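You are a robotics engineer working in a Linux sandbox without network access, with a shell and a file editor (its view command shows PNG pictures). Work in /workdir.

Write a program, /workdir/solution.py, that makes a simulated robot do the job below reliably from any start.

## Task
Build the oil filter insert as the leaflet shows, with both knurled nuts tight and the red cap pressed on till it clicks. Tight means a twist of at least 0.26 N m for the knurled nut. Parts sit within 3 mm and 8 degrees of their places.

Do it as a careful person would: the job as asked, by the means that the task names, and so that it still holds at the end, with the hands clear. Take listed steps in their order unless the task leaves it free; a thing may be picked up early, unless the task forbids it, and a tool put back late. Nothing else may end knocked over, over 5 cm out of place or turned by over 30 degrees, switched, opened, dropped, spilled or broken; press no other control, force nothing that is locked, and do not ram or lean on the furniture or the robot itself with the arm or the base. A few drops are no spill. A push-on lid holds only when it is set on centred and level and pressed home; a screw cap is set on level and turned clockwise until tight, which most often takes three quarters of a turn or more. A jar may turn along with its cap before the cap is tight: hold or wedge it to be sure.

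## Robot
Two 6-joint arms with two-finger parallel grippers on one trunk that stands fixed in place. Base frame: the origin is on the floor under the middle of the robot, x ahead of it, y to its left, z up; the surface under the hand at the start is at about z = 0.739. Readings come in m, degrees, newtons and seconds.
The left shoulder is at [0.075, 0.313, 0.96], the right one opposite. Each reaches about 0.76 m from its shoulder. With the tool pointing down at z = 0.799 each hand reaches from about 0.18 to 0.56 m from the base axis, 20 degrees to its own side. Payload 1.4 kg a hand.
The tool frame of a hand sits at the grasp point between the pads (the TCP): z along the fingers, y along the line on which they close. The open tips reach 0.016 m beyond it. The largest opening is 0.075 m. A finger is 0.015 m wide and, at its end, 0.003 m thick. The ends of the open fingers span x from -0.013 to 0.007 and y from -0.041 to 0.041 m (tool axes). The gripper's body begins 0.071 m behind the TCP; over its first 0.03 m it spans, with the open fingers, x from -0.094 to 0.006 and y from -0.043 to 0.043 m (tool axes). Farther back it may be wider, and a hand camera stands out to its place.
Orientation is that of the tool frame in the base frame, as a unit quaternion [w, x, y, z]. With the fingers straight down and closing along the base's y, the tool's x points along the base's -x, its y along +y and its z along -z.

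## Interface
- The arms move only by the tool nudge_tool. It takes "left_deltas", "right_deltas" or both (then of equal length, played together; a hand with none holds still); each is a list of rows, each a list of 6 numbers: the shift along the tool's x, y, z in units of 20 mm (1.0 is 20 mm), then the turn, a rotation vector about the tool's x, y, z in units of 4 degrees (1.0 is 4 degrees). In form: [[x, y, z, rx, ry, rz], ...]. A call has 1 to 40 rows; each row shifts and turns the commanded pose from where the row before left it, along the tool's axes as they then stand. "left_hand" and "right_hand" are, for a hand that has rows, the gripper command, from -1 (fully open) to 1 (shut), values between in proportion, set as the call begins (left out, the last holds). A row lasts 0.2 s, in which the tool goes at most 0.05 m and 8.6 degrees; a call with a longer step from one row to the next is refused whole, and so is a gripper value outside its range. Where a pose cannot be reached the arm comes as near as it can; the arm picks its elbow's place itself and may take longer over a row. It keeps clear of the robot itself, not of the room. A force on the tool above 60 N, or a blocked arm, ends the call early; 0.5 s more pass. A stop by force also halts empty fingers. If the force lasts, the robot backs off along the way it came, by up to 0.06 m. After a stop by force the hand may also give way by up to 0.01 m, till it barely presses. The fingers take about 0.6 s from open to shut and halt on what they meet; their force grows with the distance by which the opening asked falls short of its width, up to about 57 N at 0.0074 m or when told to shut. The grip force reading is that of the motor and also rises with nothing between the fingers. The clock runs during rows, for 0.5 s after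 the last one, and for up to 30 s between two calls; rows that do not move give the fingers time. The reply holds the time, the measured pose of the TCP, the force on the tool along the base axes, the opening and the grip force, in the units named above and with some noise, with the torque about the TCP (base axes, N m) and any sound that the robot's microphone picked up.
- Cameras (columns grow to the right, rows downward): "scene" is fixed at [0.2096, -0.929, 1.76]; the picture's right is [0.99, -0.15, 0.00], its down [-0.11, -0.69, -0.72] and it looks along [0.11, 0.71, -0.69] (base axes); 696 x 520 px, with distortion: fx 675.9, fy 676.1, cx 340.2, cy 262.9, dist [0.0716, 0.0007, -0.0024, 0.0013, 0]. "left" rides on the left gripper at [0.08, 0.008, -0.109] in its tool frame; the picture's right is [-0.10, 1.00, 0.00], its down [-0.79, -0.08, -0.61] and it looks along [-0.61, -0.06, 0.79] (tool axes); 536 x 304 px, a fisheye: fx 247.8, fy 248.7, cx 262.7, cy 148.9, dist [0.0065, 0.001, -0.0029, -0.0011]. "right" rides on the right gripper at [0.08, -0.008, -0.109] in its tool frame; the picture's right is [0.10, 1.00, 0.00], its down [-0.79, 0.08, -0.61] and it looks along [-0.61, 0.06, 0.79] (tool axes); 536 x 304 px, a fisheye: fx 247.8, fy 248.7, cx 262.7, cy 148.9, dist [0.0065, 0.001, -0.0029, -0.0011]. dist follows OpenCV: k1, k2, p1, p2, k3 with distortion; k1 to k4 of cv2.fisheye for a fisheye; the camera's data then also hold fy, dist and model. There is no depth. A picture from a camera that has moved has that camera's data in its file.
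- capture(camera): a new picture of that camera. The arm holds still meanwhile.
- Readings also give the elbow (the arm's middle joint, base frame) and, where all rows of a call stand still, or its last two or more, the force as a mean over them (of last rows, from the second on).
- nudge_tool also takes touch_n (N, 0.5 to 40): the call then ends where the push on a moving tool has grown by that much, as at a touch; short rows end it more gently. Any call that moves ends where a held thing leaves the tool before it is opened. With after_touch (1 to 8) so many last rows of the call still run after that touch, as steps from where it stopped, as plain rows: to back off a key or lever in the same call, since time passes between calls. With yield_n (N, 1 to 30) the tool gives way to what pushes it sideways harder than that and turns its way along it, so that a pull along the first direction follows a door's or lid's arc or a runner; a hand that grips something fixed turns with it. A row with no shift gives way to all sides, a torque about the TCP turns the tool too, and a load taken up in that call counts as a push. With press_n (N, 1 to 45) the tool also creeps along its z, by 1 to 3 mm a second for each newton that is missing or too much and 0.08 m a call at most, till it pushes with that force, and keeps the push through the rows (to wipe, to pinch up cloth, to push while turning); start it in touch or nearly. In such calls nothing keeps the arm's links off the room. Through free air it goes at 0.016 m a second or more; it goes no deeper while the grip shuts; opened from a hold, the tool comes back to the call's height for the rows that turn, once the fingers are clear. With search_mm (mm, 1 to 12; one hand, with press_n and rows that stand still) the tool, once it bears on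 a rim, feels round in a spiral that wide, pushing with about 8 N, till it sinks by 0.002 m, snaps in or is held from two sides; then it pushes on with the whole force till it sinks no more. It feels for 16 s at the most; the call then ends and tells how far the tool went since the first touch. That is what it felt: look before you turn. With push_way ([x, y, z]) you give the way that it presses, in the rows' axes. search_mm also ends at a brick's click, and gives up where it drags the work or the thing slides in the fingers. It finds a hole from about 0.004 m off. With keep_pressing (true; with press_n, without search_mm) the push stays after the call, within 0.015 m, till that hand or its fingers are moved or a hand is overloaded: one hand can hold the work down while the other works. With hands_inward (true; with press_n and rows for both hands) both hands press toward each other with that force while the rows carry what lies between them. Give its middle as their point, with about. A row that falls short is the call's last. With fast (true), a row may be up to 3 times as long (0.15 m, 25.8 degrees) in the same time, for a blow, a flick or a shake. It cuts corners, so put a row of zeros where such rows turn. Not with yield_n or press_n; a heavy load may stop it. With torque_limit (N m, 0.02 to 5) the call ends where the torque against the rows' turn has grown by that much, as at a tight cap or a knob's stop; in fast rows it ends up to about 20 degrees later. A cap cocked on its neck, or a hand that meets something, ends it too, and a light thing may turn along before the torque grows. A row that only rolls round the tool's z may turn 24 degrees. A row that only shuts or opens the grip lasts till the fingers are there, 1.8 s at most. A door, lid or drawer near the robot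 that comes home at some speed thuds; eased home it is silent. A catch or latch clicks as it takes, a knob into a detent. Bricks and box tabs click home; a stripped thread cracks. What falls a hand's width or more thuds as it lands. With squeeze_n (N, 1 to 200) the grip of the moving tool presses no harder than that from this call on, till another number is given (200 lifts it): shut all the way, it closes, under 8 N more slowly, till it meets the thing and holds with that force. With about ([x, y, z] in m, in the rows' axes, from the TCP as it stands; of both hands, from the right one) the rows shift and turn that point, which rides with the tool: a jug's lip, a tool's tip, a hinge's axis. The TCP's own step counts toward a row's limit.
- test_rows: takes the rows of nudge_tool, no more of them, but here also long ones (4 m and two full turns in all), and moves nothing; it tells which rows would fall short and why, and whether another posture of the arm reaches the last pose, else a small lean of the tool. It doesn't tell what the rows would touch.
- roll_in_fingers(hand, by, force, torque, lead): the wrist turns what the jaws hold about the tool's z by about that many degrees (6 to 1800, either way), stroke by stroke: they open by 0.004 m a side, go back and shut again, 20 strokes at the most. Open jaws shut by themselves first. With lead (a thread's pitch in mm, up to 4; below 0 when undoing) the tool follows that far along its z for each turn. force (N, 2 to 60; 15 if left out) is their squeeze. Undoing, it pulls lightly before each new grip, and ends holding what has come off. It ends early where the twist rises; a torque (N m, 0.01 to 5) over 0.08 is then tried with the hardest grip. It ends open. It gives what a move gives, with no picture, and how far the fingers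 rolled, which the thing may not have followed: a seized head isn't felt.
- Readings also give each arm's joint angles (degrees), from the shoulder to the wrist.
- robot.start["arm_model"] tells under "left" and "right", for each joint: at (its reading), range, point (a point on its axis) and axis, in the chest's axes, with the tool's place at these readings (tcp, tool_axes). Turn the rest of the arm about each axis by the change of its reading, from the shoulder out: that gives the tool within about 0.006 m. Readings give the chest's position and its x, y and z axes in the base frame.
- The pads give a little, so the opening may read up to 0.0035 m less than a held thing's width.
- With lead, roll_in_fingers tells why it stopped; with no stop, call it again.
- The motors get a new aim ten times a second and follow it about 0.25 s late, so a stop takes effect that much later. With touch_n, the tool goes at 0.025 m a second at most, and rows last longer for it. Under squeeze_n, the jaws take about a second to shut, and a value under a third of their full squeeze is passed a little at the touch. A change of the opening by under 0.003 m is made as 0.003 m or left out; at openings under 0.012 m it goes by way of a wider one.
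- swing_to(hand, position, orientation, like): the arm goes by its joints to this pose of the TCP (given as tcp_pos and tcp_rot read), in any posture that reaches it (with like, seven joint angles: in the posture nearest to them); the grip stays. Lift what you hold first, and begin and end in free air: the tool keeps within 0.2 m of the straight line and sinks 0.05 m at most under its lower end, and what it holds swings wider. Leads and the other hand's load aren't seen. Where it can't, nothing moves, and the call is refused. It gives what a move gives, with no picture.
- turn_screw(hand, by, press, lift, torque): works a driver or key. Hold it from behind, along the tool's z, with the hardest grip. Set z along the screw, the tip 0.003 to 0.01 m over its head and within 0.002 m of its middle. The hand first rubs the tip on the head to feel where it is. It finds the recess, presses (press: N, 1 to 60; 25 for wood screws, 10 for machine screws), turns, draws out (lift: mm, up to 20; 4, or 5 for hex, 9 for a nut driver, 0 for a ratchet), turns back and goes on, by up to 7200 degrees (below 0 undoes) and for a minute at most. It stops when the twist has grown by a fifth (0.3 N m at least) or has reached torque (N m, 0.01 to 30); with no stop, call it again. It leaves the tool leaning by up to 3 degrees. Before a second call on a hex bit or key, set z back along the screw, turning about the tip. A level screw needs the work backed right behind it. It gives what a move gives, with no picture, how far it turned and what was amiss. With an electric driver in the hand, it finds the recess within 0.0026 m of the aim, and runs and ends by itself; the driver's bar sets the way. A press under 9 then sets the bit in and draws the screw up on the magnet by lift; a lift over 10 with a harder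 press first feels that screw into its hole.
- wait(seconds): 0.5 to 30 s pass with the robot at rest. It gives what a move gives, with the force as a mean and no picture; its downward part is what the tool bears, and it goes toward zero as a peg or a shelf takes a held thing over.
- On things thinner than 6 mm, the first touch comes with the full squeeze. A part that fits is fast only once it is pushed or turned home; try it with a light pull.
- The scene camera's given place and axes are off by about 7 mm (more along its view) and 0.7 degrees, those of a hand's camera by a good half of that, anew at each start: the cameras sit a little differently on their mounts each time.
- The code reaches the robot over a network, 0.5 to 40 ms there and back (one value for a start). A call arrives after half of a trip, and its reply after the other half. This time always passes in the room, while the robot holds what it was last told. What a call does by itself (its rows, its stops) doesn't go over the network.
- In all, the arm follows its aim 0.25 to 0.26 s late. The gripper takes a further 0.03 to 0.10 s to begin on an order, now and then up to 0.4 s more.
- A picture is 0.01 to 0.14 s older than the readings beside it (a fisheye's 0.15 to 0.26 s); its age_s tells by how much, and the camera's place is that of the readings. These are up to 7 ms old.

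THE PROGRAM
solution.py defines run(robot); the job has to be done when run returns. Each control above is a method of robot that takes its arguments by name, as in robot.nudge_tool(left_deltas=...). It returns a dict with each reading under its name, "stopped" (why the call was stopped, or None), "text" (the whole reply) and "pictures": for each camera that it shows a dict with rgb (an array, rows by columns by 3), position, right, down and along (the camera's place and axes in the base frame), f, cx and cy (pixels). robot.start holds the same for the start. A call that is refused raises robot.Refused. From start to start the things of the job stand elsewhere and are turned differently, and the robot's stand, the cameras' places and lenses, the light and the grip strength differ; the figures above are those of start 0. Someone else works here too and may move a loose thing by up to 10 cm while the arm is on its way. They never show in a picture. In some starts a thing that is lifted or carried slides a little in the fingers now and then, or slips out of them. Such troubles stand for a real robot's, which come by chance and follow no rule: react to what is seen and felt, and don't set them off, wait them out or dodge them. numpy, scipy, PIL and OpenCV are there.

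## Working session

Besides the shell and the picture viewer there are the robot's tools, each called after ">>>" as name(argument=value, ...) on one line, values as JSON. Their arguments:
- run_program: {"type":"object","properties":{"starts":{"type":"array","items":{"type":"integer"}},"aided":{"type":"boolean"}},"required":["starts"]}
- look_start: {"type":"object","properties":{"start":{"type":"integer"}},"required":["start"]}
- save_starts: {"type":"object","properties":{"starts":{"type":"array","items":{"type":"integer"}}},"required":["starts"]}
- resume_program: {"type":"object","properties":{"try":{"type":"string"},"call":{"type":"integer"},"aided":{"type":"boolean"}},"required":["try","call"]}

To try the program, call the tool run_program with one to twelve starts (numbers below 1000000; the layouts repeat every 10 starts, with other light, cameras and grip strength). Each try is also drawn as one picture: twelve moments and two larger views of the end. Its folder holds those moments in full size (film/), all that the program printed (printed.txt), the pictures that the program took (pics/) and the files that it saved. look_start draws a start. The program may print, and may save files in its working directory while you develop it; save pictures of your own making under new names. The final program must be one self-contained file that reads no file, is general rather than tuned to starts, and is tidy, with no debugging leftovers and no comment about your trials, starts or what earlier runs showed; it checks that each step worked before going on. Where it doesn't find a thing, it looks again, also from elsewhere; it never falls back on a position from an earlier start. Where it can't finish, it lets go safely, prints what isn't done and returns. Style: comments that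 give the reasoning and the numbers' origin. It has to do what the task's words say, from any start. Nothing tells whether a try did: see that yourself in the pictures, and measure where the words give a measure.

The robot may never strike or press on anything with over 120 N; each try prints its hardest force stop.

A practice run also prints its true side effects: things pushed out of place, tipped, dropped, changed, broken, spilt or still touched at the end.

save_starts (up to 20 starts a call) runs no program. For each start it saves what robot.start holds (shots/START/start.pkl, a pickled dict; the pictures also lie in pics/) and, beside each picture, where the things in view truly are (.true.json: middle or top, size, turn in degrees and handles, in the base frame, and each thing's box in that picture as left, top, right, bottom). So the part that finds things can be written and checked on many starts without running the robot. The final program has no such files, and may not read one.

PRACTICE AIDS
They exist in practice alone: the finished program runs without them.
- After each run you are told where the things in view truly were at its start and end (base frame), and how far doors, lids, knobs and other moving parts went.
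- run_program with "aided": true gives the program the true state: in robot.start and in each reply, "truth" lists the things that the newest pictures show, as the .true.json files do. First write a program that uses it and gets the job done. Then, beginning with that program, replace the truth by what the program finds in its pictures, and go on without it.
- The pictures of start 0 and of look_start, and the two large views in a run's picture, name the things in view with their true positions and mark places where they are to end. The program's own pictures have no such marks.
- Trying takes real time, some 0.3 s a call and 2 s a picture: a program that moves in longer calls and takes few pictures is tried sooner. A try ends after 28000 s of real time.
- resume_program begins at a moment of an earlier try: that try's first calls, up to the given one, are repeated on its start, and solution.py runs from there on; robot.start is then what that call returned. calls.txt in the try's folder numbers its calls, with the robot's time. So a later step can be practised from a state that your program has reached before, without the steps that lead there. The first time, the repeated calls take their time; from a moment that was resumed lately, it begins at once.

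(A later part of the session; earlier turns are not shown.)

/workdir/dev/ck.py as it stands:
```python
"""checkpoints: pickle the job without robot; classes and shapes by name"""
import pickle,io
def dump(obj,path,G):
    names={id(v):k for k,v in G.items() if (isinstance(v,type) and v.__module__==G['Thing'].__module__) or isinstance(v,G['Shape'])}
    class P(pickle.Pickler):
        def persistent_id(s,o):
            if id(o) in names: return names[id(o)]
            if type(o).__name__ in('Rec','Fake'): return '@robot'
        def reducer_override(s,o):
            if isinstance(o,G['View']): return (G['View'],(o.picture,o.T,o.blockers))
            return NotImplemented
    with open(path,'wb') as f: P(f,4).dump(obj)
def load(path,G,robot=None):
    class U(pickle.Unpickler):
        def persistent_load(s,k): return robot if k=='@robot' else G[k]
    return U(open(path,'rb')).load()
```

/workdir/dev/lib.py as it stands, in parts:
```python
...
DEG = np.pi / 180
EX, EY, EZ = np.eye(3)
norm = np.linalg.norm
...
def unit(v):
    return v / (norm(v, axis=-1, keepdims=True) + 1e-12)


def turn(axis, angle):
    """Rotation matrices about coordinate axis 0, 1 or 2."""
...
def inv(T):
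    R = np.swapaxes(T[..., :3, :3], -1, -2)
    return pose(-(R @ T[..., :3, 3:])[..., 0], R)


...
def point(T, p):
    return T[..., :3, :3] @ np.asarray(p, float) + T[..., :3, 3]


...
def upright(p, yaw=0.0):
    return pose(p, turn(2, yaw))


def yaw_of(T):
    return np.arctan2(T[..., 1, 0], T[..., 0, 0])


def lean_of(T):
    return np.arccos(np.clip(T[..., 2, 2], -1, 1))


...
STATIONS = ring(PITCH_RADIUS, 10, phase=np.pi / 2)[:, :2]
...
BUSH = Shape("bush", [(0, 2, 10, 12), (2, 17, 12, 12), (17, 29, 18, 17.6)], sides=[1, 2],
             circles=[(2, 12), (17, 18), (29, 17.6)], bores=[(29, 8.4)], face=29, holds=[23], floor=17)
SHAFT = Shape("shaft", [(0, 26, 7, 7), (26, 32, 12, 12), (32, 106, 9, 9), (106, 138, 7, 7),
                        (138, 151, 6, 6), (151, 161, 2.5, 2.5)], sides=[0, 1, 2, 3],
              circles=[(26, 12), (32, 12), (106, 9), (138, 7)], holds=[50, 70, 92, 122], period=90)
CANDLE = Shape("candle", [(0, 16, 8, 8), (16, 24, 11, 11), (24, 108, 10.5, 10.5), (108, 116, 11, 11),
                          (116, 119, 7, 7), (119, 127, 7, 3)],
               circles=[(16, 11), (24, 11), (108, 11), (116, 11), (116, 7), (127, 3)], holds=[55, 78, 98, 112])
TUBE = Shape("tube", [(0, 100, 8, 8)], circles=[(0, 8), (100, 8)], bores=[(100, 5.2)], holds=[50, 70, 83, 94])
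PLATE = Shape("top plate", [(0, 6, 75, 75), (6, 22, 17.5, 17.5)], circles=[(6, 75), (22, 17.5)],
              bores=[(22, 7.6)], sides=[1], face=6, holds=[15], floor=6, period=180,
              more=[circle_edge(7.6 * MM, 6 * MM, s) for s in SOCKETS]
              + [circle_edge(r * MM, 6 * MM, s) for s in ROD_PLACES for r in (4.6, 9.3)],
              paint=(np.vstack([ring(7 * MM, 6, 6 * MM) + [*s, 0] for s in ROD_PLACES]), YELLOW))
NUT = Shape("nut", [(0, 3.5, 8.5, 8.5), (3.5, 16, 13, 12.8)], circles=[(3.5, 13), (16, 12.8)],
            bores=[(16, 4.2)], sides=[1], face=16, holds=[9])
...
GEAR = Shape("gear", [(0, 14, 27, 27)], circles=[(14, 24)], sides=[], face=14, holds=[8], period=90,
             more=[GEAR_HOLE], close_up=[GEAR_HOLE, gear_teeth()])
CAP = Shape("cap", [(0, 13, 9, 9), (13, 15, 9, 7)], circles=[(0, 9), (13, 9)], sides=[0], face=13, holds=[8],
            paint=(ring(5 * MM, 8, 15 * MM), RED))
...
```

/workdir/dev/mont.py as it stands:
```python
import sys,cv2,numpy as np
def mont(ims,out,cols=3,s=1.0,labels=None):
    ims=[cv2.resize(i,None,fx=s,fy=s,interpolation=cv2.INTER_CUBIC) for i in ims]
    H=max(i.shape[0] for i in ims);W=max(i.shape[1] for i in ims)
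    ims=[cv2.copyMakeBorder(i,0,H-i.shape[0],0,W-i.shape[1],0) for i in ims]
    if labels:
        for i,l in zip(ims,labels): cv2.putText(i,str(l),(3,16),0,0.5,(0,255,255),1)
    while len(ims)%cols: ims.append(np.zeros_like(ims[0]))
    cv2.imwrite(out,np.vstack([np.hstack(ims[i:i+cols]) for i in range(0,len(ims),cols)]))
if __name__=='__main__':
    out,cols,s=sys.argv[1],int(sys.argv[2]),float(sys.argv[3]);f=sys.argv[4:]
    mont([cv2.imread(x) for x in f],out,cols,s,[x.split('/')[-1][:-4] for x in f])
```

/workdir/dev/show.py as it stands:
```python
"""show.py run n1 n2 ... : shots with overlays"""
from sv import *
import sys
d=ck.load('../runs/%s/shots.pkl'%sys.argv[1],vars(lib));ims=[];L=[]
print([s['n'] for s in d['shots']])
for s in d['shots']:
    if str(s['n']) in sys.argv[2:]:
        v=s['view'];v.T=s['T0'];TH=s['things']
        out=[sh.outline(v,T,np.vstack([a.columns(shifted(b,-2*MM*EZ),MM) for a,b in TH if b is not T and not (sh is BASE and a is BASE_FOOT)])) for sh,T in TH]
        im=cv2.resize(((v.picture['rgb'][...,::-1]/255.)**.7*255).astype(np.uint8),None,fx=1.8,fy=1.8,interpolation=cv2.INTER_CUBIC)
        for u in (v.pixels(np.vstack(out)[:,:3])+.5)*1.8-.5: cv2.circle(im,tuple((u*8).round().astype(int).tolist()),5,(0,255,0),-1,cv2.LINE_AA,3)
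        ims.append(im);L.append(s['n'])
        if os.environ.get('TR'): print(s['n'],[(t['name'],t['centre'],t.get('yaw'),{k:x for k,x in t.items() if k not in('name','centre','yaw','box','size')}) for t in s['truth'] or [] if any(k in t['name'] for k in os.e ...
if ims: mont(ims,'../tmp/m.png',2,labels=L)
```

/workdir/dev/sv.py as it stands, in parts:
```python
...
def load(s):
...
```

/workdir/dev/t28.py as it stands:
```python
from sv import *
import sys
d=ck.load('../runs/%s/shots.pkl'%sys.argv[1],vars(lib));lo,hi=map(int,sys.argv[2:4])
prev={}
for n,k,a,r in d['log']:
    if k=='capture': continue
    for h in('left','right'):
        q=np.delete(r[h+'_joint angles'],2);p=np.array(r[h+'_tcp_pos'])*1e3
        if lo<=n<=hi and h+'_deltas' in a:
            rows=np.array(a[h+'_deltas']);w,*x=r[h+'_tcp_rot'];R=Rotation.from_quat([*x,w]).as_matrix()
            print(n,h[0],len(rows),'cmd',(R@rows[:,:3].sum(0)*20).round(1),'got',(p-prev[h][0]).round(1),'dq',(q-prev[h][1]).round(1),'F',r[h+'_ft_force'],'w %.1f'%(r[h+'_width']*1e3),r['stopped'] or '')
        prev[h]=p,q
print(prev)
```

```bash
cd /workdir/dev && grep -h "top p" ../runs/022_start1[0-8]/log.txt | cut -c1-330; TR="top p,drive shaft" python3 show.py 022_start15 503 504 505 506 507 508 509 510 | cut -c1-420
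```

```text
503 top p r 35/24 seen 0.3,0.6,-0.5 91 at 0.3,0.1,0.7 grip -0.2,0.4,-0.3 91 grip 0.0,-0.0,-0.0 90 regrip 0.0,-0.0,-0.1 87 False hover -0.9,-0.7,48.9 home 1.0,0.4,1.0 pressed -0.8,-0.5,-0.2 sprang 2.5,1.9,1.9
549 top p r 45/23 seen 1.0,0.6,-0.7 91 at 1.0,-0.3,0.7 grip -0.2,0.4,-0.1 88 grip 0.0,-0.0,-0.0 87 regrip -0.0,0.1,0.1 88 False hover 0.3,0.9,51.0 home 0.9,0.9,1.4 pressed -1.0,-0.4,-0.4 sprang 1.5,1.1,3.2
482 top p r 45/23 seen 1.4,-0.1,-0.3 88 at -0.7,-0.5,-0.5 grip -0.4,0.3,0.1 87 regrip 0.0,0.0,0.0 86 False hover 0.6,0.9,48.7 home 0.1,1.4,1.2 pressed -2.1,-0.0,-1.0 sprang 0.2,0.7,-1.1
461 top p r 40/23 seen 0.9,1.1,0.7 91 at -2.0,0.3,-0.5 grip -0.0,0.5,-0.1 89 grip -0.0,0.0,0.0 90 grip 0.0,0.0,-0.0 89 regrip 0.0,0.0,0.0 87 False hover -0.4,0.4,50.1 caught 0.9,1.3,2.7 spun 0.3,0.6,2.2 caught 0.8,1.2,2.7 spun -0.3,0.6,1.5 caught 1.3,0.6,2.5 spun -0.9,0.5,0.3 caught 1.2,0.8,2.8 spun -1.4,0.0,-2.3 regrip 0.0,0.0,
499 top p r 25/25 seen 1.9,0.3,-0.2 90 at 0.2,-0.2,0.0 grip -0.1,0.2,0.4 91 regrip 0.0,-0.0,-0.1 86 False hover -0.7,-0.3,49.1 caught -0.9,0.7,14.3 spun -1.5,-0.2,9.3 home -0.1,1.0,0.8 pressed -1.9,0.6,0.0 sprang 0.0,0.0,0.0
490 top p r 35/24 seen 0.4,-0.1,0.0 90 at 0.5,0.4,2.1 grip -0.0,0.4,-0.2 91 regrip 0.0,-0.0,-0.1 86 False hover 0.7,0.7,51.6 caught 6.7,2.0,33.9 spun -5.4,-0.2,23.2 caught 4.9,4.2,20.0 spun -2.4,-0.8,15.3 caught 0.4,1.3,15.5 spun -0.3,0.5,16.1 caught 0.6,0.9,15.3 spun -0.9,0.7,15.0 caught 0.9,0.6,15.3 spun -0.9,0.8,13.6 caught 1
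487 top p r 50/22 seen 0.7,0.2,-0.5 89 at -0.1,0.4,-0.4 grip -0.1,0.1,0.1 84 regrip 0.0,0.0,-0.1 82 False hover -0.2,-0.3,49.3 home 0.4,0.3,1.3 pressed -2.0,-0.3,-1.1 sprang -1.0,-0.7,-0.9
545 top p r 30/24 seen 0.6,0.4,-1.0 90 at -0.2,0.2,-0.5 grip 0.0,0.1,-0.1 90 grip 0.0,-0.0,-0.0 89 regrip 0.0,-0.0,-0.1 88 False hover 0.4,-0.5,50.4 home 0.0,0.7,0.8 pressed -2.0,0.1,-0.5 sprang 0.1,-0.1,0.0
[105, 113, 116, 119, 133, 136, 144, 147, 150, 164, 167, 175, 178, 191, 195, 203, 206, 221, 225, 233, 236, 250, 254, 262, 265, 282, 286, 294, 297, 310, 313, 321, 324, 346, 350, 358, 361, 374, 378, 386, 389, 406, 409, 417, 420, 439, 442, 450, 453, 490, 494, 502, 505, 564, 614, 645, 675]
505 [('drive shaft', [0.539, 0.017, 0.843], 177.0, {'tilt': 0, 'foot_top_z': [0.763, 0.924]}), ('top plate', [0.544, 0.017, 0.955], 87.0, {'tilt': 1, 'foot_top_z': [0.941, 0.968]})]
```

```bash
cd /workdir/dev && cat > t37.py <<'EOF'
from sv import *
import sys
NM={BUSH:'bronze bush',SHAFT:'drive shaft',CANDLE:'filter c',TUBE:'distance',PLATE:'top plate',NUT:'knurled',GEAR:'gear',CAP:'retaining'}
E={}
for run in sys.argv[1:]:
    d=ck.load('../runs/%s/shots.pkl'%run,vars(lib));SH=d['shots']
    # world from the seated candles' truth
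    P=[t['centre'] for x in SH[-12:] for t in x['truth'] or [] if 'filter c' in t['name'] and not t.get('tilt')]
    B=[t['centre'] for x in SH[6:] for t in x['truth'] or [] if 'bronze bush' in t['name']];c=np.median(B,0)
    P=np.unique(P,axis=0);P=P[abs(norm((P-c)[:,:2],axis=1)-.06)<.003];a=np.arctan2(*(P-c)[:,[1,0]].T)
    yaw=np.angle(np.exp(10j*(a-np.pi/2)).mean())/10;k=np.round((a-np.pi/2-yaw)/(36*DEG)).astype(int)%10
    o=(P[:,:2]-STATIONS[k]@turn(2,yaw)[:2,:2].T).mean(0);W=inv(upright([*o,P[:,2].mean()-.0875],yaw))
    for x in SH:
        if x['k'] is None: continue
        S,T=x['things'][x['k']]
        if norm(T[:2,3])>.07: continue
        T=x['view'].T@inv(x['T0'])@T;m=point(T,S.height/2*EZ)
        tr=[point(W,t['centre'])-m for t in x['truth'] or [] if NM[S] in t['name']]
        if not tr: continue
        e=min(tr,key=norm);f=unit(x['tool'][:3,2]*[1,1,0])
        E.setdefault(S.name,[]).append((int(run[-2:].strip('t')),x['n'],e@f*1e3,e@np.cross(EZ,f)*1e3,e[2]*1e3,abs(x['view'].T-x['T0']).max()>1e-6,x['arm']=='left'))
np.set_printoptions(precision=1)
for k,v in E.items():
    v=np.array(v);v=v[abs(v[:,2:5]).max(1)<12];print(k,len(v),'mean',v[:,2:5].mean(0),'sd',v[:,2:5].std(0),'based',v[:,5].mean())
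    if k=='candle': print('  based',v[v[:,5]>0,2:5].std(0),'not',v[v[:,5]==0,2:5].mean(0),v[v[:,5]==0,2:5].std(0))
    if k in os.environ.get('V','').split(','): print(v)
EOF
V="top plate,gear,cap" python3 t37.py 022_start1{0,1,2,3,4,5,7,8}
```

```text
bush 8 mean [-0.3 -0.1 -0.8] sd [1.5 0.2 1.9] based 0.875
shaft 8 mean [ 0.2 -0.  -0.3] sd [0.4 0.3 0.6] based 1.0
candle 67 mean [ 0.  -0.1 -0.2] sd [0.7 0.5 0.5] based 0.6268656716417911
  based [0.7 0.4 0.5] not [ 0.1 -0.4 -0.3] [0.8 0.5 0.5]
tube 17 mean [-0.2 -0.2 -0.3] sd [0.7 0.4 0.5] based 0.0
top plate 16 mean [ 0.6 -0.1 -0.9] sd [0.7 0.5 1.6] based 0.0
[[ 10.  521.   -0.7  -0.4  -1.6   0.    0. ]
 [ 11.  567.    0.9   0.4  -1.6   0.    0. ]
 [ 12.  497.    0.8   0.2  -0.5   0.    0. ]
 [ 13.  482.   -0.1  -0.6  -2.    0.    0. ]
 [ 13.  513.    0.2   0.1  -2.4   0.    0. ]
 [ 13.  545.    0.1  -0.4  -2.4   0.    0. ]
 [ 13.  580.   -0.5  -0.8  -2.7   0.    0. ]
 [ 13.  611.    0.6  -1.3  -2.2   0.    0. ]
 [ 14.  514.    0.8  -0.   -0.3   0.    0. ]
 [ 15.  505.    0.7  -0.   -0.6   0.    0. ]
 [ 15.  564.    2.3   0.    3.3   0.    0. ]
 [ 15.  614.    1.1   0.7   2.1   0.    0. ]
 [ 15.  645.    0.5  -0.3  -0.7   0.    0. ]
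 [ 15.  675.    0.6   0.4  -0.7   0.    0. ]
 [ 17.  502.    1.2   0.4  -0.9   0.    0. ]
 [ 18.  563.    0.3   0.3  -0.6   0.    0. ]]
nut 8 mean [-1.2 -0.1  0.8] sd [0.8 0.5 0.5] based 0.0
gear 9 mean [-0.2 -0.2 -0.3] sd [0.4 0.6 2.3] based 0.0
[[  10.   881.    -0.5   -0.6   -0.     0.     1. ]
 [  10.   910.    -0.7    1.2   -0.8    0.     1. ]
 [  11.   944.    -0.2   -0.2   -0.9    0.     1. ]
 [  11.  1022.     0.6   -1.    -1.3    0.     1. ]
 [  11.  1071.    -0.2    0.2    5.     0.     1. ]
 [  12.   810.     0.3   -0.1   -4.3    0.     1. ]
 [  14.  1243.    -0.5   -0.9    0.6    0.     1. ]
 [  17.  1158.    -0.1   -0.2   -0.6    0.     1. ]
 [  18.   917.     0.    -0.4   -0.1    0.     0. ]]
cap 6 mean [ 0.1 -0.1 -0.2] sd [0.6 0.6 0.8] based 0.0
[[  10.   957.    -0.7    0.1   -0.     0.     1. ]
 [  11.  1100.     0.2    0.4   -0.6    0.     1. ]
 [  12.   839.     0.6    0.6   -1.6    0.     1. ]
 [  14.  1271.    -0.5   -1.2    0.7    0.     1. ]
 [  17.  1186.     0.9   -0.5    0.4    0.     1. ]
 [  18.   946.    -0.3    0.1    0.2    0.     1. ]]
```

View /workdir/tmp/m.png

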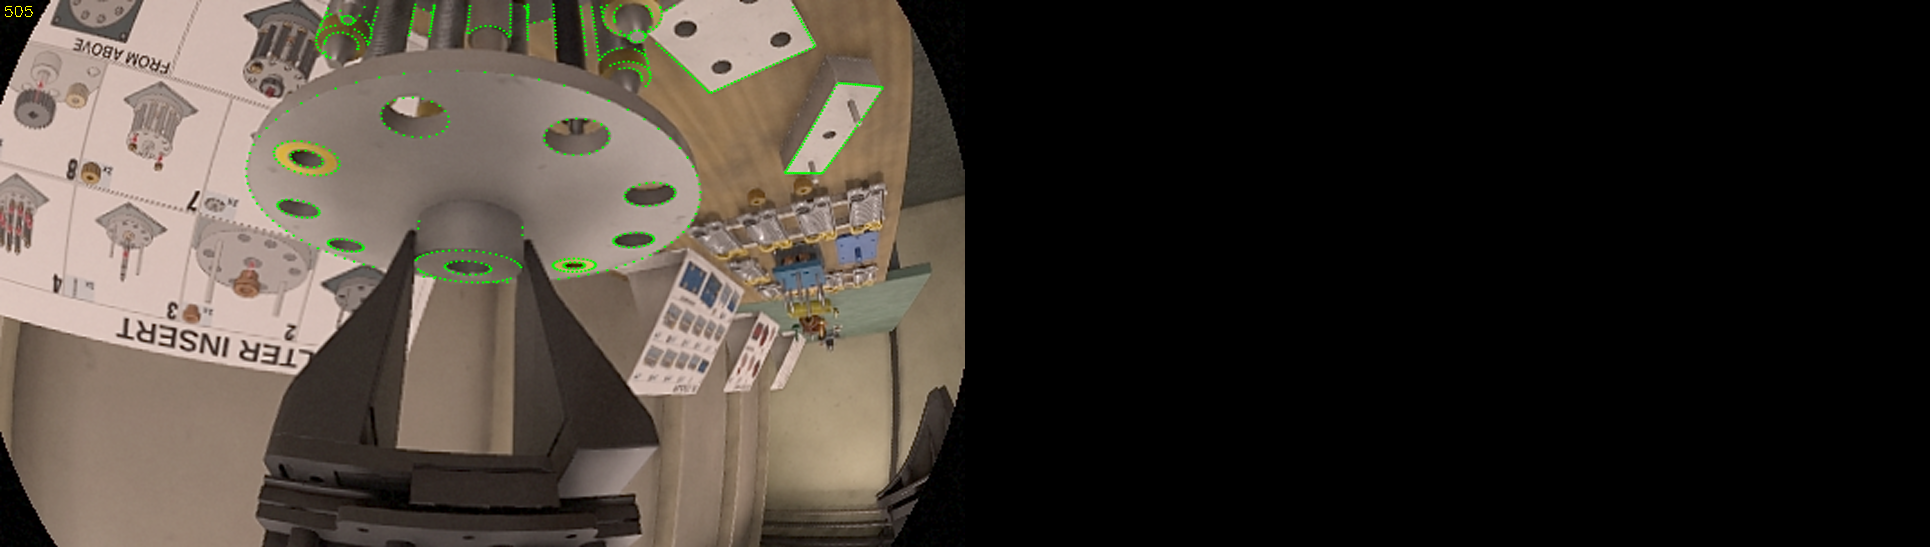

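```bash
cd /workdir/dev && cat > t38.py <<'EOF'
from sv import *
import sys
for run in sys.argv[1:]:
    d=ck.load('../runs/%s/shots.pkl'%run,vars(lib));SH=d['shots'];ys=[]
    for x in SH:
        g=lambda k:[t for t in x['truth'] or [] if k in t['name']]
        for t in g('drive shaft'):
            if not ys or ys[-1][1]!=t['yaw']: ys.append((x['n'],t['yaw']))
        if x['k'] is not None and x['things'][x['k']][0] is GEAR and norm(x['things'][x['k']][1][:2,3])<.02:
            print(run,x['n'],'est yaw %.1f tilt %.1f'%(yaw_of(x['things'][x['k']][1])/DEG,lean_of(x['things'][x['k']][1])/DEG),[(t['name'][:5],t['yaw'],t.get('tilt')) for t in g('gear')+g('drive shaft')+g('top plate')],[t['centre'] for t in g('drive shaft')+g('bronze')+g('top plate')])
    print('  shaft yaws',ys)
EOF
python3 t38.py 022_start1{0,1,2,4,7,8}; grep -h "gear" ../runs/022_start1[0-8]/log.txt | sed -E "s/ seen.* (True|False) hover/ hover/" | cut -c1-100; grep -h "^925" ../runs/022_start11/log.txt; python3 show.py 022_start10 881 943 957 974 | tail -n +2
```

```text
022_start10 881 est yaw 89.8 tilt 0.2 [('gear ', -176.0, 0), ('drive', 110.0, 0), ('top p', -86.0, 0)] [[0.474, 0.05, 0.846], [0.474, 0.051, 0.777], [0.474, 0.051, 0.891]]
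022_start10 910 est yaw 89.9 tilt 0.4 [('gear ', -176.0, 0), ('drive', 106.0, 0), ('top p', -86.0, 0)] [[0.474, 0.051, 0.846], [0.474, 0.051, 0.777], [0.474, 0.051, 0.891]]
  shaft yaws [(108, -84.0), (147, -175.0), (162, 165.0), (761, 137.0), (870, 110.0), (910, 106.0), (943, 93.0)]
022_start11 944 est yaw 90.2 tilt 0.3 [('gear ', -94.0, 1), ('drive', 173.0, 0), ('top p', -94.0, 0)] [[0.586, 0.0, 0.84], [0.586, 0.0, 0.772], [0.587, 0.0, 0.885]]
022_start11 977 est yaw 90.0 tilt 2.6 [('gear ', -112.0, 0), ('drive', -170.0, 0), ('top p', -94.0, 0)] [[0.586, 0.0, 0.841], [0.586, 0.0, 0.772], [0.587, 0.0, 0.885]]
022_start11 1022 est yaw 89.8 tilt 0.1 [('gear ', -94.0, 1), ('drive', -170.0, 0), ('top p', -94.0, 0)] [[0.586, 0.0, 0.841], [0.586, 0.0, 0.772], [0.587, 0.0, 0.885]]
022_start11 1071 est yaw 90.3 tilt 0.4 [('gear ', -97.0, 18), ('drive', 83.0, 0), ('top p', -94.0, 0)] [[0.586, 0.001, 0.84], [0.587, 0.0, 0.772], [0.587, 0.0, 0.885]]
  shaft yaws [(108, -116.0), (194, 174.0), (209, 173.0), (977, -170.0), (1071, 83.0), (1086, 82.0), (1119, 84.0)]
022_start12 810 est yaw 90.1 tilt 0.7 [('gear ', 89.0, 1), ('drive', 176.0, 0), ('top p', -88.0, 0)] [[0.562, 0.068, 0.839], [0.563, 0.068, 0.77], [0.562, 0.068, 0.884]]
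  shaft yaws [(108, -101.0), (149, -178.0), (164, 176.0)]
022_start14 1243 est yaw 89.5 tilt 0.4 [('gear ', -95.0, 0), ('drive', -94.0, 0), ('top p', -94.0, 0)] [[0.475, -0.004, 0.842], [0.476, -0.004, 0.773], [0.476, -0.004, 0.887]]
  shaft yaws [(106, -75.0), (148, -94.0)]
022_start17 1158 est yaw 89.9 tilt 0.3 [('gear ', -174.0, 0), ('drive', -84.0, 0), ('top p', 96.0, 0)] [[0.523, 0.093, 0.85], [0.523, 0.093, 0.781], [0.522, 0.093, 0.895]]
  shaft yaws [(108, -84.0)]
022_start18 917 est yaw 0.7 tilt 0.3 [('gear ', 87.0, 0), ('drive', -93.0, 0), ('top p', -93.0, 0)] [[0.509, 0.002, 0.845], [0.509, 0.002, 0.89]]
  shaft yaws [(105, -58.0), (147, -92.0), (162, -93.0)]
866 gear l 20/19 hover -0.1,0.4,27.4 caught 0.8,-1.1,11.9 spun 0.4,-0.8,11.8 caught 0.2,-0.5,12.2 sp
925 gear l 40/17 hover -0.6,-1.0,27.0 caught 0.4,-0.0,1.9 spun 4.4,-2.7,1.4 caught 4.3,-1.3,3.9 spun
1005 gear l 45/17 hover 0.2,-0.0,27.5 home 1.2,-1.1,0.2 pressed 1.3,0.1,-3.2 sprang 0.0,-0.3,1.4
792 gear l 35/18 hover 0.3,0.5,28.4 home 0.6,-0.7,0.2 pressed -1.5,0.3,-1.2 sprang -0.0,-0.1,0.0
1228 gear l 25/19 hover -0.6,-0.1,26.1 home -0.3,0.5,0.7 pressed -1.7,1.3,-0.2 sprang 0.3,-0.2,1.1
1098 gear l 35/18 seen -0.5,0.4,-1.2 93 at 0.7,-0.0,0.4 grip -0.7,-0.2,0.3 91 grip -0.0,-0.0,0.1 88 
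1143 gear l 35/18 hover 0.8,0.1,29.1 home 0.2,-0.5,0.5 pressed -0.3,0.1,-0.8 sprang -0.6,0.7,-3.1
903 gear r 30/18 hover 0.2,-0.3,25.7 home 0.1,0.9,0.7 pressed -1.7,-0.7,-0.4 sprang 0.9,0.7,2.6
925 gear l 40/17 seen 0.2,0.1,-0.9 93 at 0.1,-0.4,0.7 grip -0.3,-0.2,0.1 77 grip -0.3,-0.1,0.3 79 regrip -0.0,-0.1,0.2 81 False hover -0.6,-1.0,27.0 caught 0.4,-0.0,1.9 spun 4.4,-2.7,1.4 caught 4.3,-1.3,3.9 spun 3.8,-0.6,0.0 caught 4.2,-0.7,9.6 spun 3.5,-0.3,-0.7 caught 4.2,-0.4,2.5 spun 4.0,-0.3,2.3 caught 4.3,-0.8,12.1 TROUBLE 975 the gear slipped out of the fingers
```

View /workdir/tmp/m.png

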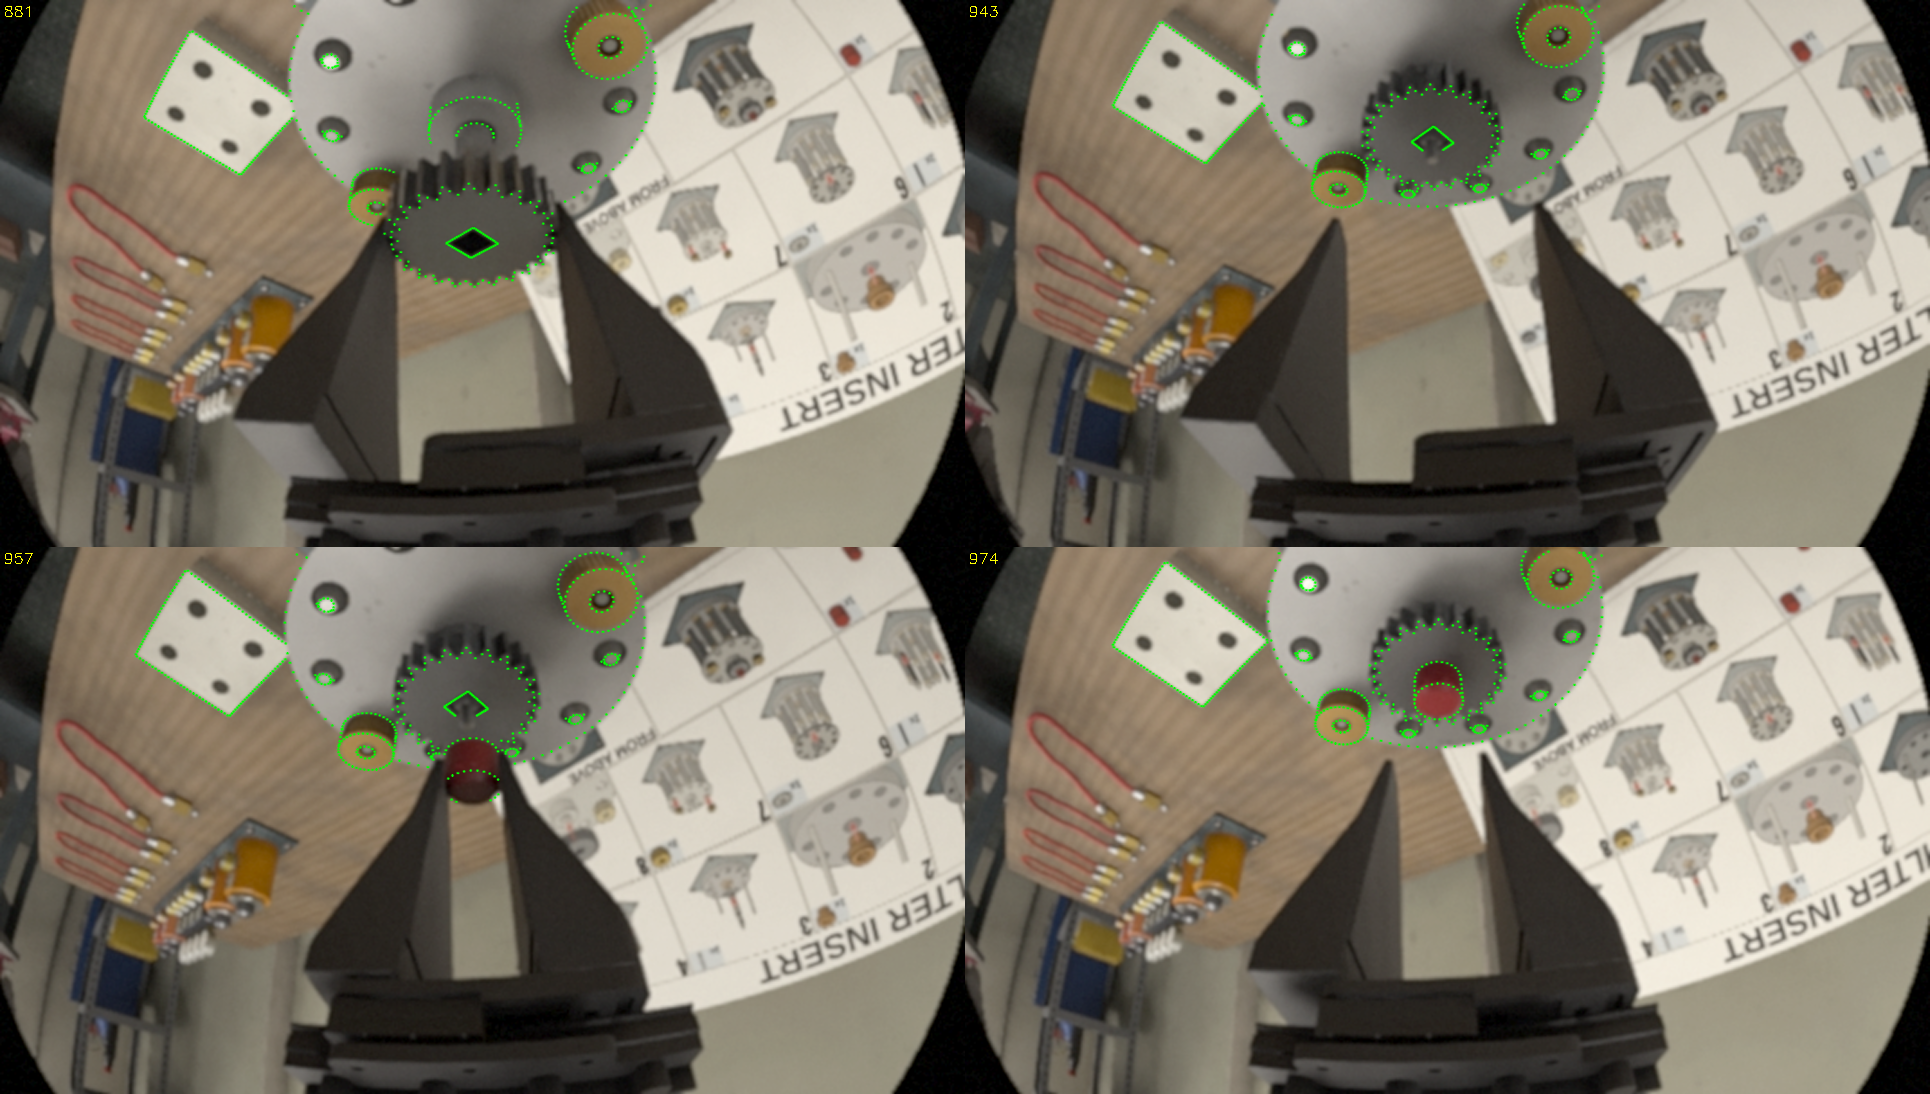

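```bash
cd /workdir/runs && for r in 019_start2 020_start4 021_start4 023_start13 024_start13 025_start13 026_start13; do echo "== $r"; (cat $r/log.txt $r/printed.txt 2>/dev/null) | tail -n 14 | cut -c1-220; done | head -80; cd ../dev; cat > t39.py <<'EOF'
from sv import *
import sys
for run in sys.argv[1:]:
    d=ck.load('../runs/%s/shots.pkl'%run,vars(lib));SH=d['shots'];ys={}
    for x in SH:
        for t in x['truth'] or []:
            if 'knurled' in t['name'] and t['centre'][2]>.85:
                k=round(t['centre'][1]/.03);L=ys.setdefault(k,[])
                if not L or L[-1][1]!=t['yaw']: L.append((x['n'],t['yaw'],t['foot_top_z'][0]))
    print(run,ys)
print(t)
EOF
python3 t39.py 022_start1{0,1,2,4,7,8}
```

```text
== 019_start2
[0.578, 0.0605, 0.8435] 0.0271 None
0 [(' bush', [0.563, 0.067, 0.77], 0, -159.0), ('shaft', [0.563, 0.066, 0.839], 1, -90.0)]
[0.578, 0.0606, 0.8435] 0.0271 None
1 [(' bush', [0.563, 0.067, 0.77], 0, -159.0), ('shaft', [0.563, 0.066, 0.839], 1, -90.0)]
[0.578, 0.0606, 0.8435] 0.0271 None
2 [(' bush', [0.563, 0.067, 0.77], 0, -159.0), ('shaft', [0.563, 0.066, 0.839], 1, -90.0)]
[0.578, 0.0606, 0.8435] 0.0271 None
3 [(' bush', [0.563, 0.067, 0.77], 0, -159.0), ('shaft', [0.563, 0.066, 0.839], 1, -90.0)]
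== 020_start4
14 -14.2 ('z 160.6', [3.4, 0.7, -0.3], [0.01, 0.05, -0.03], '', '') 
16 -16.1 ('z 160.3', [2.8, 1.1, 0.6], [0.01, 0.01, 0.03], '', '') [([0.473, -0.064, 0.892], 0, -140.0)]
18 -18.0 ('z 160.2', [2.4, 0.2, 0.4], [0.04, 0.01, 0.03], '', '') 
20 -20.3 ('z 161.5', [-0.4, -1.2, -0.9], [0.04, 0.01, 0.03], '', '') 
22 -22.2 ('z 160.4', [2.3, 1.0, -0.1], [0.04, 0.03, 0.02], '', '') 
24 -24.1 ('z 160.2', [2.9, 0.1, 0.7], [0.03, 0.01, 0.03], '', '') [([0.473, -0.064, 0.892], 0, -140.0)]
26 -26.0 ('z 160.1', [2.8, 0.7, 0.2], [0.0, 0.04, 0.02], '', '') 
28 -28.2 ('z 159.9', [3.2, 0.0, 1.8], [-0.01, 0.01, 0.04], '', '') 
30 -30.3 ('z 159.9', [0.9, 0.5, -0.6], [-0.01, 0.04, 0.03], '', '') 
32 -32.2 ('z 161.6', [-0.2, -0.1, -0.6], [0.03, 0.02, 0.0], '', '') [([0.473, -0.064, 0.892], 0, -140.0)]
34 -34.3 ('z 161.0', [1.8, -0.5, -0.1], [0.02, 0.02, 0.0], '', '') 
36 -36.1 ('z 161.1', [0.6, -0.4, -0.9], [0.02, 0.0, 0.01], '', '') 
38 -38.3 ('z 160.1', [2.4, 1.7, 0.2], [0.0, 0.05, 0.03], '', '') 
40 -40.2 ('z 159.9', [3.3, 0.5, 0.5], [-0.03, -0.01, 0.04], '', '') [([0.473, -0.064, 0.892], 0, -140.0)]
== 021_start4
('z 163.4', [1.0, 1.0, -2.2], [0.01, 0.07, -0.02], '', '') [([0.476, -0.004, 0.842], 0, -100.0), ([0.476, -0.004, 0.907], 1, -94.0)]
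[([0.476, -0.004, 0.842], 0, -96.0), ([0.476, -0.005, 0.906], 0, -96.0)]
 seen 0.7,-0.3,-0.1 89 at 0.5,-1.1,-0.2
637 left 25.0 5.0 0.0166
[-0.55  0.58  9.47  0.18  0.28  0.08] [([0.476, -0.004, 0.931], 1, -159.0)]
[0.16 0.27 1.71 0.08 0.09 0.05] ('z 179.7', [2.7, -0.8, -0.2], [0.02, 0.03, -0.02], '', '') [([0.476, -0.005, 0.923], 1, -159.0)]
3 [-0.33  0.67  0.19  0.07  0.01 -0.03] ('z 178.2', [1.9, -1.8, 1.8], [0.04, 0.0, 0.06], '', '') [0.21 0.64 0.08 0.97 0.22 0.18] [ 0.12  0.93  1.08  0.69 -0.01  0.05] [([0.476, -0.004, 0.922], 1, -159.0)]
6 [-0.48  0.77 -0.16  0.13  0.1  -0.03] ('z 177.8', [2.1, -1.2, 3.7], [0.01, -0.03, -0.01], '', '') [0.24 1.11 0.57 1.72 0.26 0.19] [-0.12  1.9   1.67  0.8   0.04 -0.03] [([0.476, -0.004, 0.922], 1, -159.0)]
10 [-0.91  1.04 -0.91  0.25  0.3  -0.03] ('z 177.1', [-3.1, 1.4, 3.3], [-0.05, -0.09, 0.02], '', '') [0.22 1.71 1.22 2.65 0.23 0.19] [ 0.33  1.64  0.4  -0.51 -0.12  0.05] [([0.476, -0.004, 0.922], 1, -159.0)]
14 [-1.15  1.2  -1.37  0.46  0.63 -0.03] ('z 176.6', [1.2, -1.7, 6.0], [-0.03, -0.12, -0.01], '', '') [0.14 1.98 2.55 3.05 0.16 0.17] [ 0.36  3.11  2.35  0.9  -0.11 -0.  ] [([0.476, -0.004, 0.922], 1, -159.0)]
18 [-1.62  1.6  -1.84  0.46  0.54 -0.13] ('z 176.2', [1.8, -1.1, 8.3], [-0.02, -0.09, 0.01], '', '') [0.17 3.08 2.28 4.64 0.16 0.07] [-0.09  4.21  3.06  1.03  0.02 -0.01] [([0.476, -0.004, 0.922], 1, -159.0)]
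23 [-2.82  1.95 -2.56  0.49  0.77 -0.2 ] ('z 175.4', [1.1, -0.4, 10.3], [-0.06, -0.13, 0.02], '', '') [0.19 4.13 2.59 6.02 0.03 0.04] [-0.18  5.21  3.51  0.94  0.02 -0.  ] [([0.476, -0.004, 0.922], 1, -159.0)]
28 [-3.05  1.9  -4.43  0.65  1.11 -0.31] ('z 173.6', [-1.3, 0.3, 11.8], [-0.09, -0.38, 0.01], '', {'heard': 'snap'}) [ 0.06  4.61  3.66  7.02 -0.06 -0.05] [ 0.25  6.1   3.65  0.66 -0.02 -0.02] [([0.476, -0.004, 0.921], 1
[([0.476, -0.004, 0.921], 0, -159.0)]
== 023_start13
0 [('stopped in row 4 (left hand): the force on the tool passed its limit at 198 N (the readings are from after the stop); the commanded pose is now the measured one', None, 0.0307), (None, None, 0.0307), (None, None, 0.
cycles 0
== 024_start13
held [([0.43, 0.188, 0.819], -70.0, 1, [0.755, 0.883])]
open []
0 [('stopped in row 4 (left hand): the force on the tool passed its limit at 198 N (the readings are from after the stop); the commanded pose is now the measured one', None, 0.0307), (None, None, 0.0307), (None, None, 0.
cycles 0
== 025_start13
held [([0.43, 0.188, 0.819], -70.0, 1, [0.755, 0.883])]
open [([0.431, 0.191, 0.819], -8.0, 4, [0.754, 0.883])]
0 [(None, None, 0.0307), ('stopped in row 5 (left hand): the force on the tool passed its limit at 60 N (the readings are from after the stop); the commanded pose is now the measured one', None, 0.0307), (None, None, 0.0
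cycles 0
== 026_start13
held None None [([0.43, 0.188, 0.819], -70.0, 1, [0.755, 0.883])]
616.4 None
0 None None [([0.431, 0.188, 0.818], -70.0, 0, [0.755, 0.882])]
1 None None [([0.431, 0.188, 0.818], -70.0, 0, [0.755, 0.882])]
2 None None [([0.431, 0.188, 0.818], -70.0, 0, [0.755, 0.882])]
3 None None [([0.431, 0.188, 0.818], -70.0, 0, [0.755, 0.882])]
4 None None [([0.431, 0.188, 0.818], -70.0, 0, [0.755, 0.882])]
5 None None [([0.431, 0.188, 0.818], -70.0, 0, [0.755, 0.882])]
6 None None [([0.431, 0.188, 0.818], -70.0, 0, [0.755, 0.882])]
7 None None [([0.431, 0.188, 0.818], -70.0, 0, [0.755, 0.882])]
8 None None [([0.431, 0.188, 0.818], -70.0, 0, [0.755, 0.882])]
9 None None [([0.431, 0.188, 0.818], -70.0, 0, [0.755, 0.882])]
10 None None [([0.431, 0.188, 0.818], -70.0, 0, [0.755, 0.882])]
022_start10 {4: [(552, 21.0, 0.912), (761, 3.0, 0.886)]}
022_start11 {-2: [(760, 175.0, 0.909), (930, 148.0, 0.88), (977, 150.0, 0.88)], 2: [(1008, 103.0, 0.88)]}
022_start12 {0: [(643, 37.0, 0.908), (656, 38.0, 0.887), (796, 4.0, 0.879)]}
022_start14 {-2: [(1117, 108.0, 0.91), (1232, 105.0, 0.882)]}
022_start17 {1: [(657, 111.0, 0.92), (1101, 79.0, 0.89)], 5: [(1147, 137.0, 0.89)]}
022_start18 {2: [(595, 88.0, 0.916), (617, 86.0, 0.913), (782, 76.0, 0.885)], -2: [(793, 174.0, 0.91), (914, 169.0, 0.885)]}
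{'name': 'knurled nut', 'centre': [0.507, -0.058, 0.893], 'size': [0.026, 0.026, 0.016], 'yaw': 169.0, 'tilt': 0, 'foot_top_z': [0.885, 0.901]}
```

```bash
cd /workdir/runs && python3 - <<'EOF'
import re,glob,collections
N=collections.Counter()
for f in sorted(glob.glob('0[123]*_start*/log.txt')+glob.glob('017_start*/printed.txt')):
    if f[:3] not in('017','022','030'): continue
    for l in open(f):
        w=l.split()
        if len(w)<3 or 'seen' not in l: continue
        N[w[1]]+=1
        g=[(k,v) for k,v in re.findall(r'(regrip|grip) (\S+,\S+,\S+)',l) if max(abs(float(x)) for x in v.split(',')[:3])>3]
        if g or 'slipped' in l or 'left the' in l: print(f[:11],w[:5],g[:3],'SLIP' if 'slipped' in l or 'left the' in l else '')
print(N)
EOF
cd /workdir; python3 - <<'EOF'
import json,glob,collections
C=collections.Counter()
for f in glob.glob('shots/*/pics/*.true.json'):
    d=json.load(open(f));d=d if isinstance(d,list) else d.get('things',d)
    for t in d:
        if any(k in t['name'] for k in('bush','knurled','gear','retaining','top plate')): C[t['name'],t.get('tilt')]+=1
print(len(glob.glob('shots/*')),C)
EOF
```

```text
017_start2/ ['129', 'shaft', 'l', '55/50', 'seen'] [('grip', '16.4,-1.0,10.9')] 
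017_start6/ ['395', 'tube', 'l', '55/98', 'seen'] [('grip', '1.4,-0.1,-4.8')] 
022_start11 ['105', 'bush', 'l', '35/35', 'seen'] [] SLIP
022_start11 ['382', 'candl', 'r', '40/56', 'seen'] [('grip', '2.2,0.3,4.5')] 
022_start11 ['925', 'gear', 'l', '40/17', 'seen'] [] SLIP
022_start11 ['1005', 'gear', 'l', '45/17', 'seen'] [('regrip', '6.6,-0.4,6.7')] 
022_start12 ['514', 'nut', 'l', '25/19', 'seen'] [('grip', '4.2,-0.6,7.9')] 
022_start12 ['792', 'gear', 'l', '35/18', 'seen'] [('regrip', '2.3,-0.0,3.7')] 
022_start16 ['221', 'candl', 'l', '40/99', 'seen'] [('grip', '6.4,-1.0,6.7')] 
022_start16 ['426', 'tube', 'l', '55/98', 'seen'] [] SLIP
022_start17 ['1098', 'gear', 'l', '35/18', 'seen'] [] SLIP
022_start18 ['102', 'bush', 'l', '20/36', 'seen'] [('regrip', '0.8,-0.1,3.2')] 
030_start20 ['549', 'candl', 'l', '30/56', 'seen'] [('grip', '7.9,-0.5,14.5')] 
030_start20 ['591', 'candl', 'r', '20/80', 'seen'] [('grip', '6.4,0.1,14.9')] 
030_start23 ['100', 'bush', 'l', '15/36', 'seen'] [('regrip', '0.7,-0.0,4.4')] 
030_start24 ['114', 'shaft', 'l', '25/93', 'seen'] [('grip', '5.0,-1.8,8.7'), ('grip', '16.9,-0.8,21.6'), ('regrip', '7.9,0.2,10.6')] 
Counter({'candl': 185, 'bush': 30, 'tube': 26, 'shaft': 24, 'nut': 12, 'top': 11, 'gear': 8, 'cap': 6})
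20 Counter({('bronze bush', 0): 60, ('top plate', 0): 60, ('gear wheel', 0): 60, ('retaining cap', 0): 60, ('knurled nut', 0): 60})
```

```bash
cd /workdir/dev && python3 t28.py 022_start11 114 118 | head -n -1 | cut -c1-230; python3 t28.py 022_start17 1107 1114 | head -n -1| cut -c1-230;  python3 t28.py 022_start16 434 436 | head -n -1| cut -c1-230; grep -h -A2 TROUBLE ../runs/022_start1[167]/log.txt | grep -v "^--" | sed -E 's/seen.*TROUBLE/../' | cut -c1-200; grep -h "left the tool" ../runs/0*/calls.txt | cut -c1-200 | head
```

```text
114 l 6 cmd [-0.1  0.4 11.8] got [-3.5  0.9  1.4] dq [-0.1 -0.2 -0.4  1.7  0.   0. ] F [-0.6, -0.3, -3.2] w 34.7 
117 l 6 cmd [0.2 0.4 9.5] got [ 1.9  0.1 14.4] dq [ 0.  -1.3 -0.5  1.2  0.   0. ] F [0.1, -0.6, -1.2] w 0.0 stopped in row 6 (left hand): the held thing left the tool; the commanded pose is now the measured one
1107 l 6 cmd [0.2 1.8 9.7] got [-2.1  4.8  1.6] dq [ 0.  -0.4  0.   1.7  0.1  0. ] F [-0.3, -0.7, -3.2] w 52.2 
1110 l 6 cmd [0.8 0.4 8.8] got [ 0.7 -0.3  9.9] dq [-0.1 -1.  -0.4  1.2 -0.1  0. ] F [2.1, -3.7, -2.9] w 52.2 
1113 l 26 cmd [234.  318.7 176.6] got [76.8 56.2 68.5] dq [-9.1 -9.4  3.3  3.9 -0.6 -0.8] F [1.1, -0.6, -1.0] w 0.0 stopped in row 6 (left hand): the held thing left the tool; the commanded pose is now the measured one
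434 l 4 cmd [4.7 0.1 6.9] got [ 0.2 -0.2  0.2] dq [ 0.  -0.1  0.1 -0.2  0.  -0.1] F [0.2, -0.3, -0.2] w 15.0 
435 l 12 cmd [ 0.1  0.3 36.1] got [ 4.2 -0.2 29.4] dq [ 0.1 -3.3 -2.4  4.6  0.1 -0.1] F [1.4, 0.2, 0.3] w 0.0 stopped in row 7 (left hand): the held thing left the tool; the commanded pose is now the measured one
105 bush l 35/35 .. 117 the bush slipped out of the fingers
  truth [([0.627, 0.156, 0.749], 0)]
147 bush l 35/35 seen -0.5,0.9,0.6 77 at 0.1,0.5,-0.5 grip -0.1,-0.2,-0.0 77 grip -0.1,-0.3,0.4 83 regrip 2.4,-0.0,1.9 87 True hover -1.5,-0.3,17.7 home -0.1,0.3,0.2 pressed -1.6,1.2,-1.0 sprang 0.9,0
925 gear l 40/17 .. 975 the gear slipped out of the fingers
  truth [([0.439, 0.087, 0.741], 0)]
1005 gear l 45/17 seen 1.5,-0.3,-0.2 90 at -0.5,0.0,-0.4 grip 0.6,0.0,-0.1 62 grip 0.1,0.1,-0.2 69 regrip 0.1,-0.2,-0.1 81 False hover 0.2,-0.7,28.0 caught 0.5,0.3,12.5 spun -0.5,0.6,12.2 caught 0.4,0
426 tube l 55/98 .. 435 the tube slipped out of the fingers
  truth [([0.572, 0.047, 0.828], 0), ([0.558, 0.301, 0.82], 0)]
  not found
1098 gear l 35/18 .. 1113 the gear slipped out of the fingers
  truth [([0.387, -0.208, 0.75], 0)]
1143 gear l 35/18 seen 0.4,-0.2,-1.0 92 at -0.1,-0.4,2.6 grip -0.6,-0.3,-0.2 87 regrip 0.1,-0.0,-0.1 89 False hover 0.8,0.1,29.1 home 0.2,-0.5,0.5 pressed -0.3,0.1,-0.8 sprang -0.6,0.7,-3.1
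```

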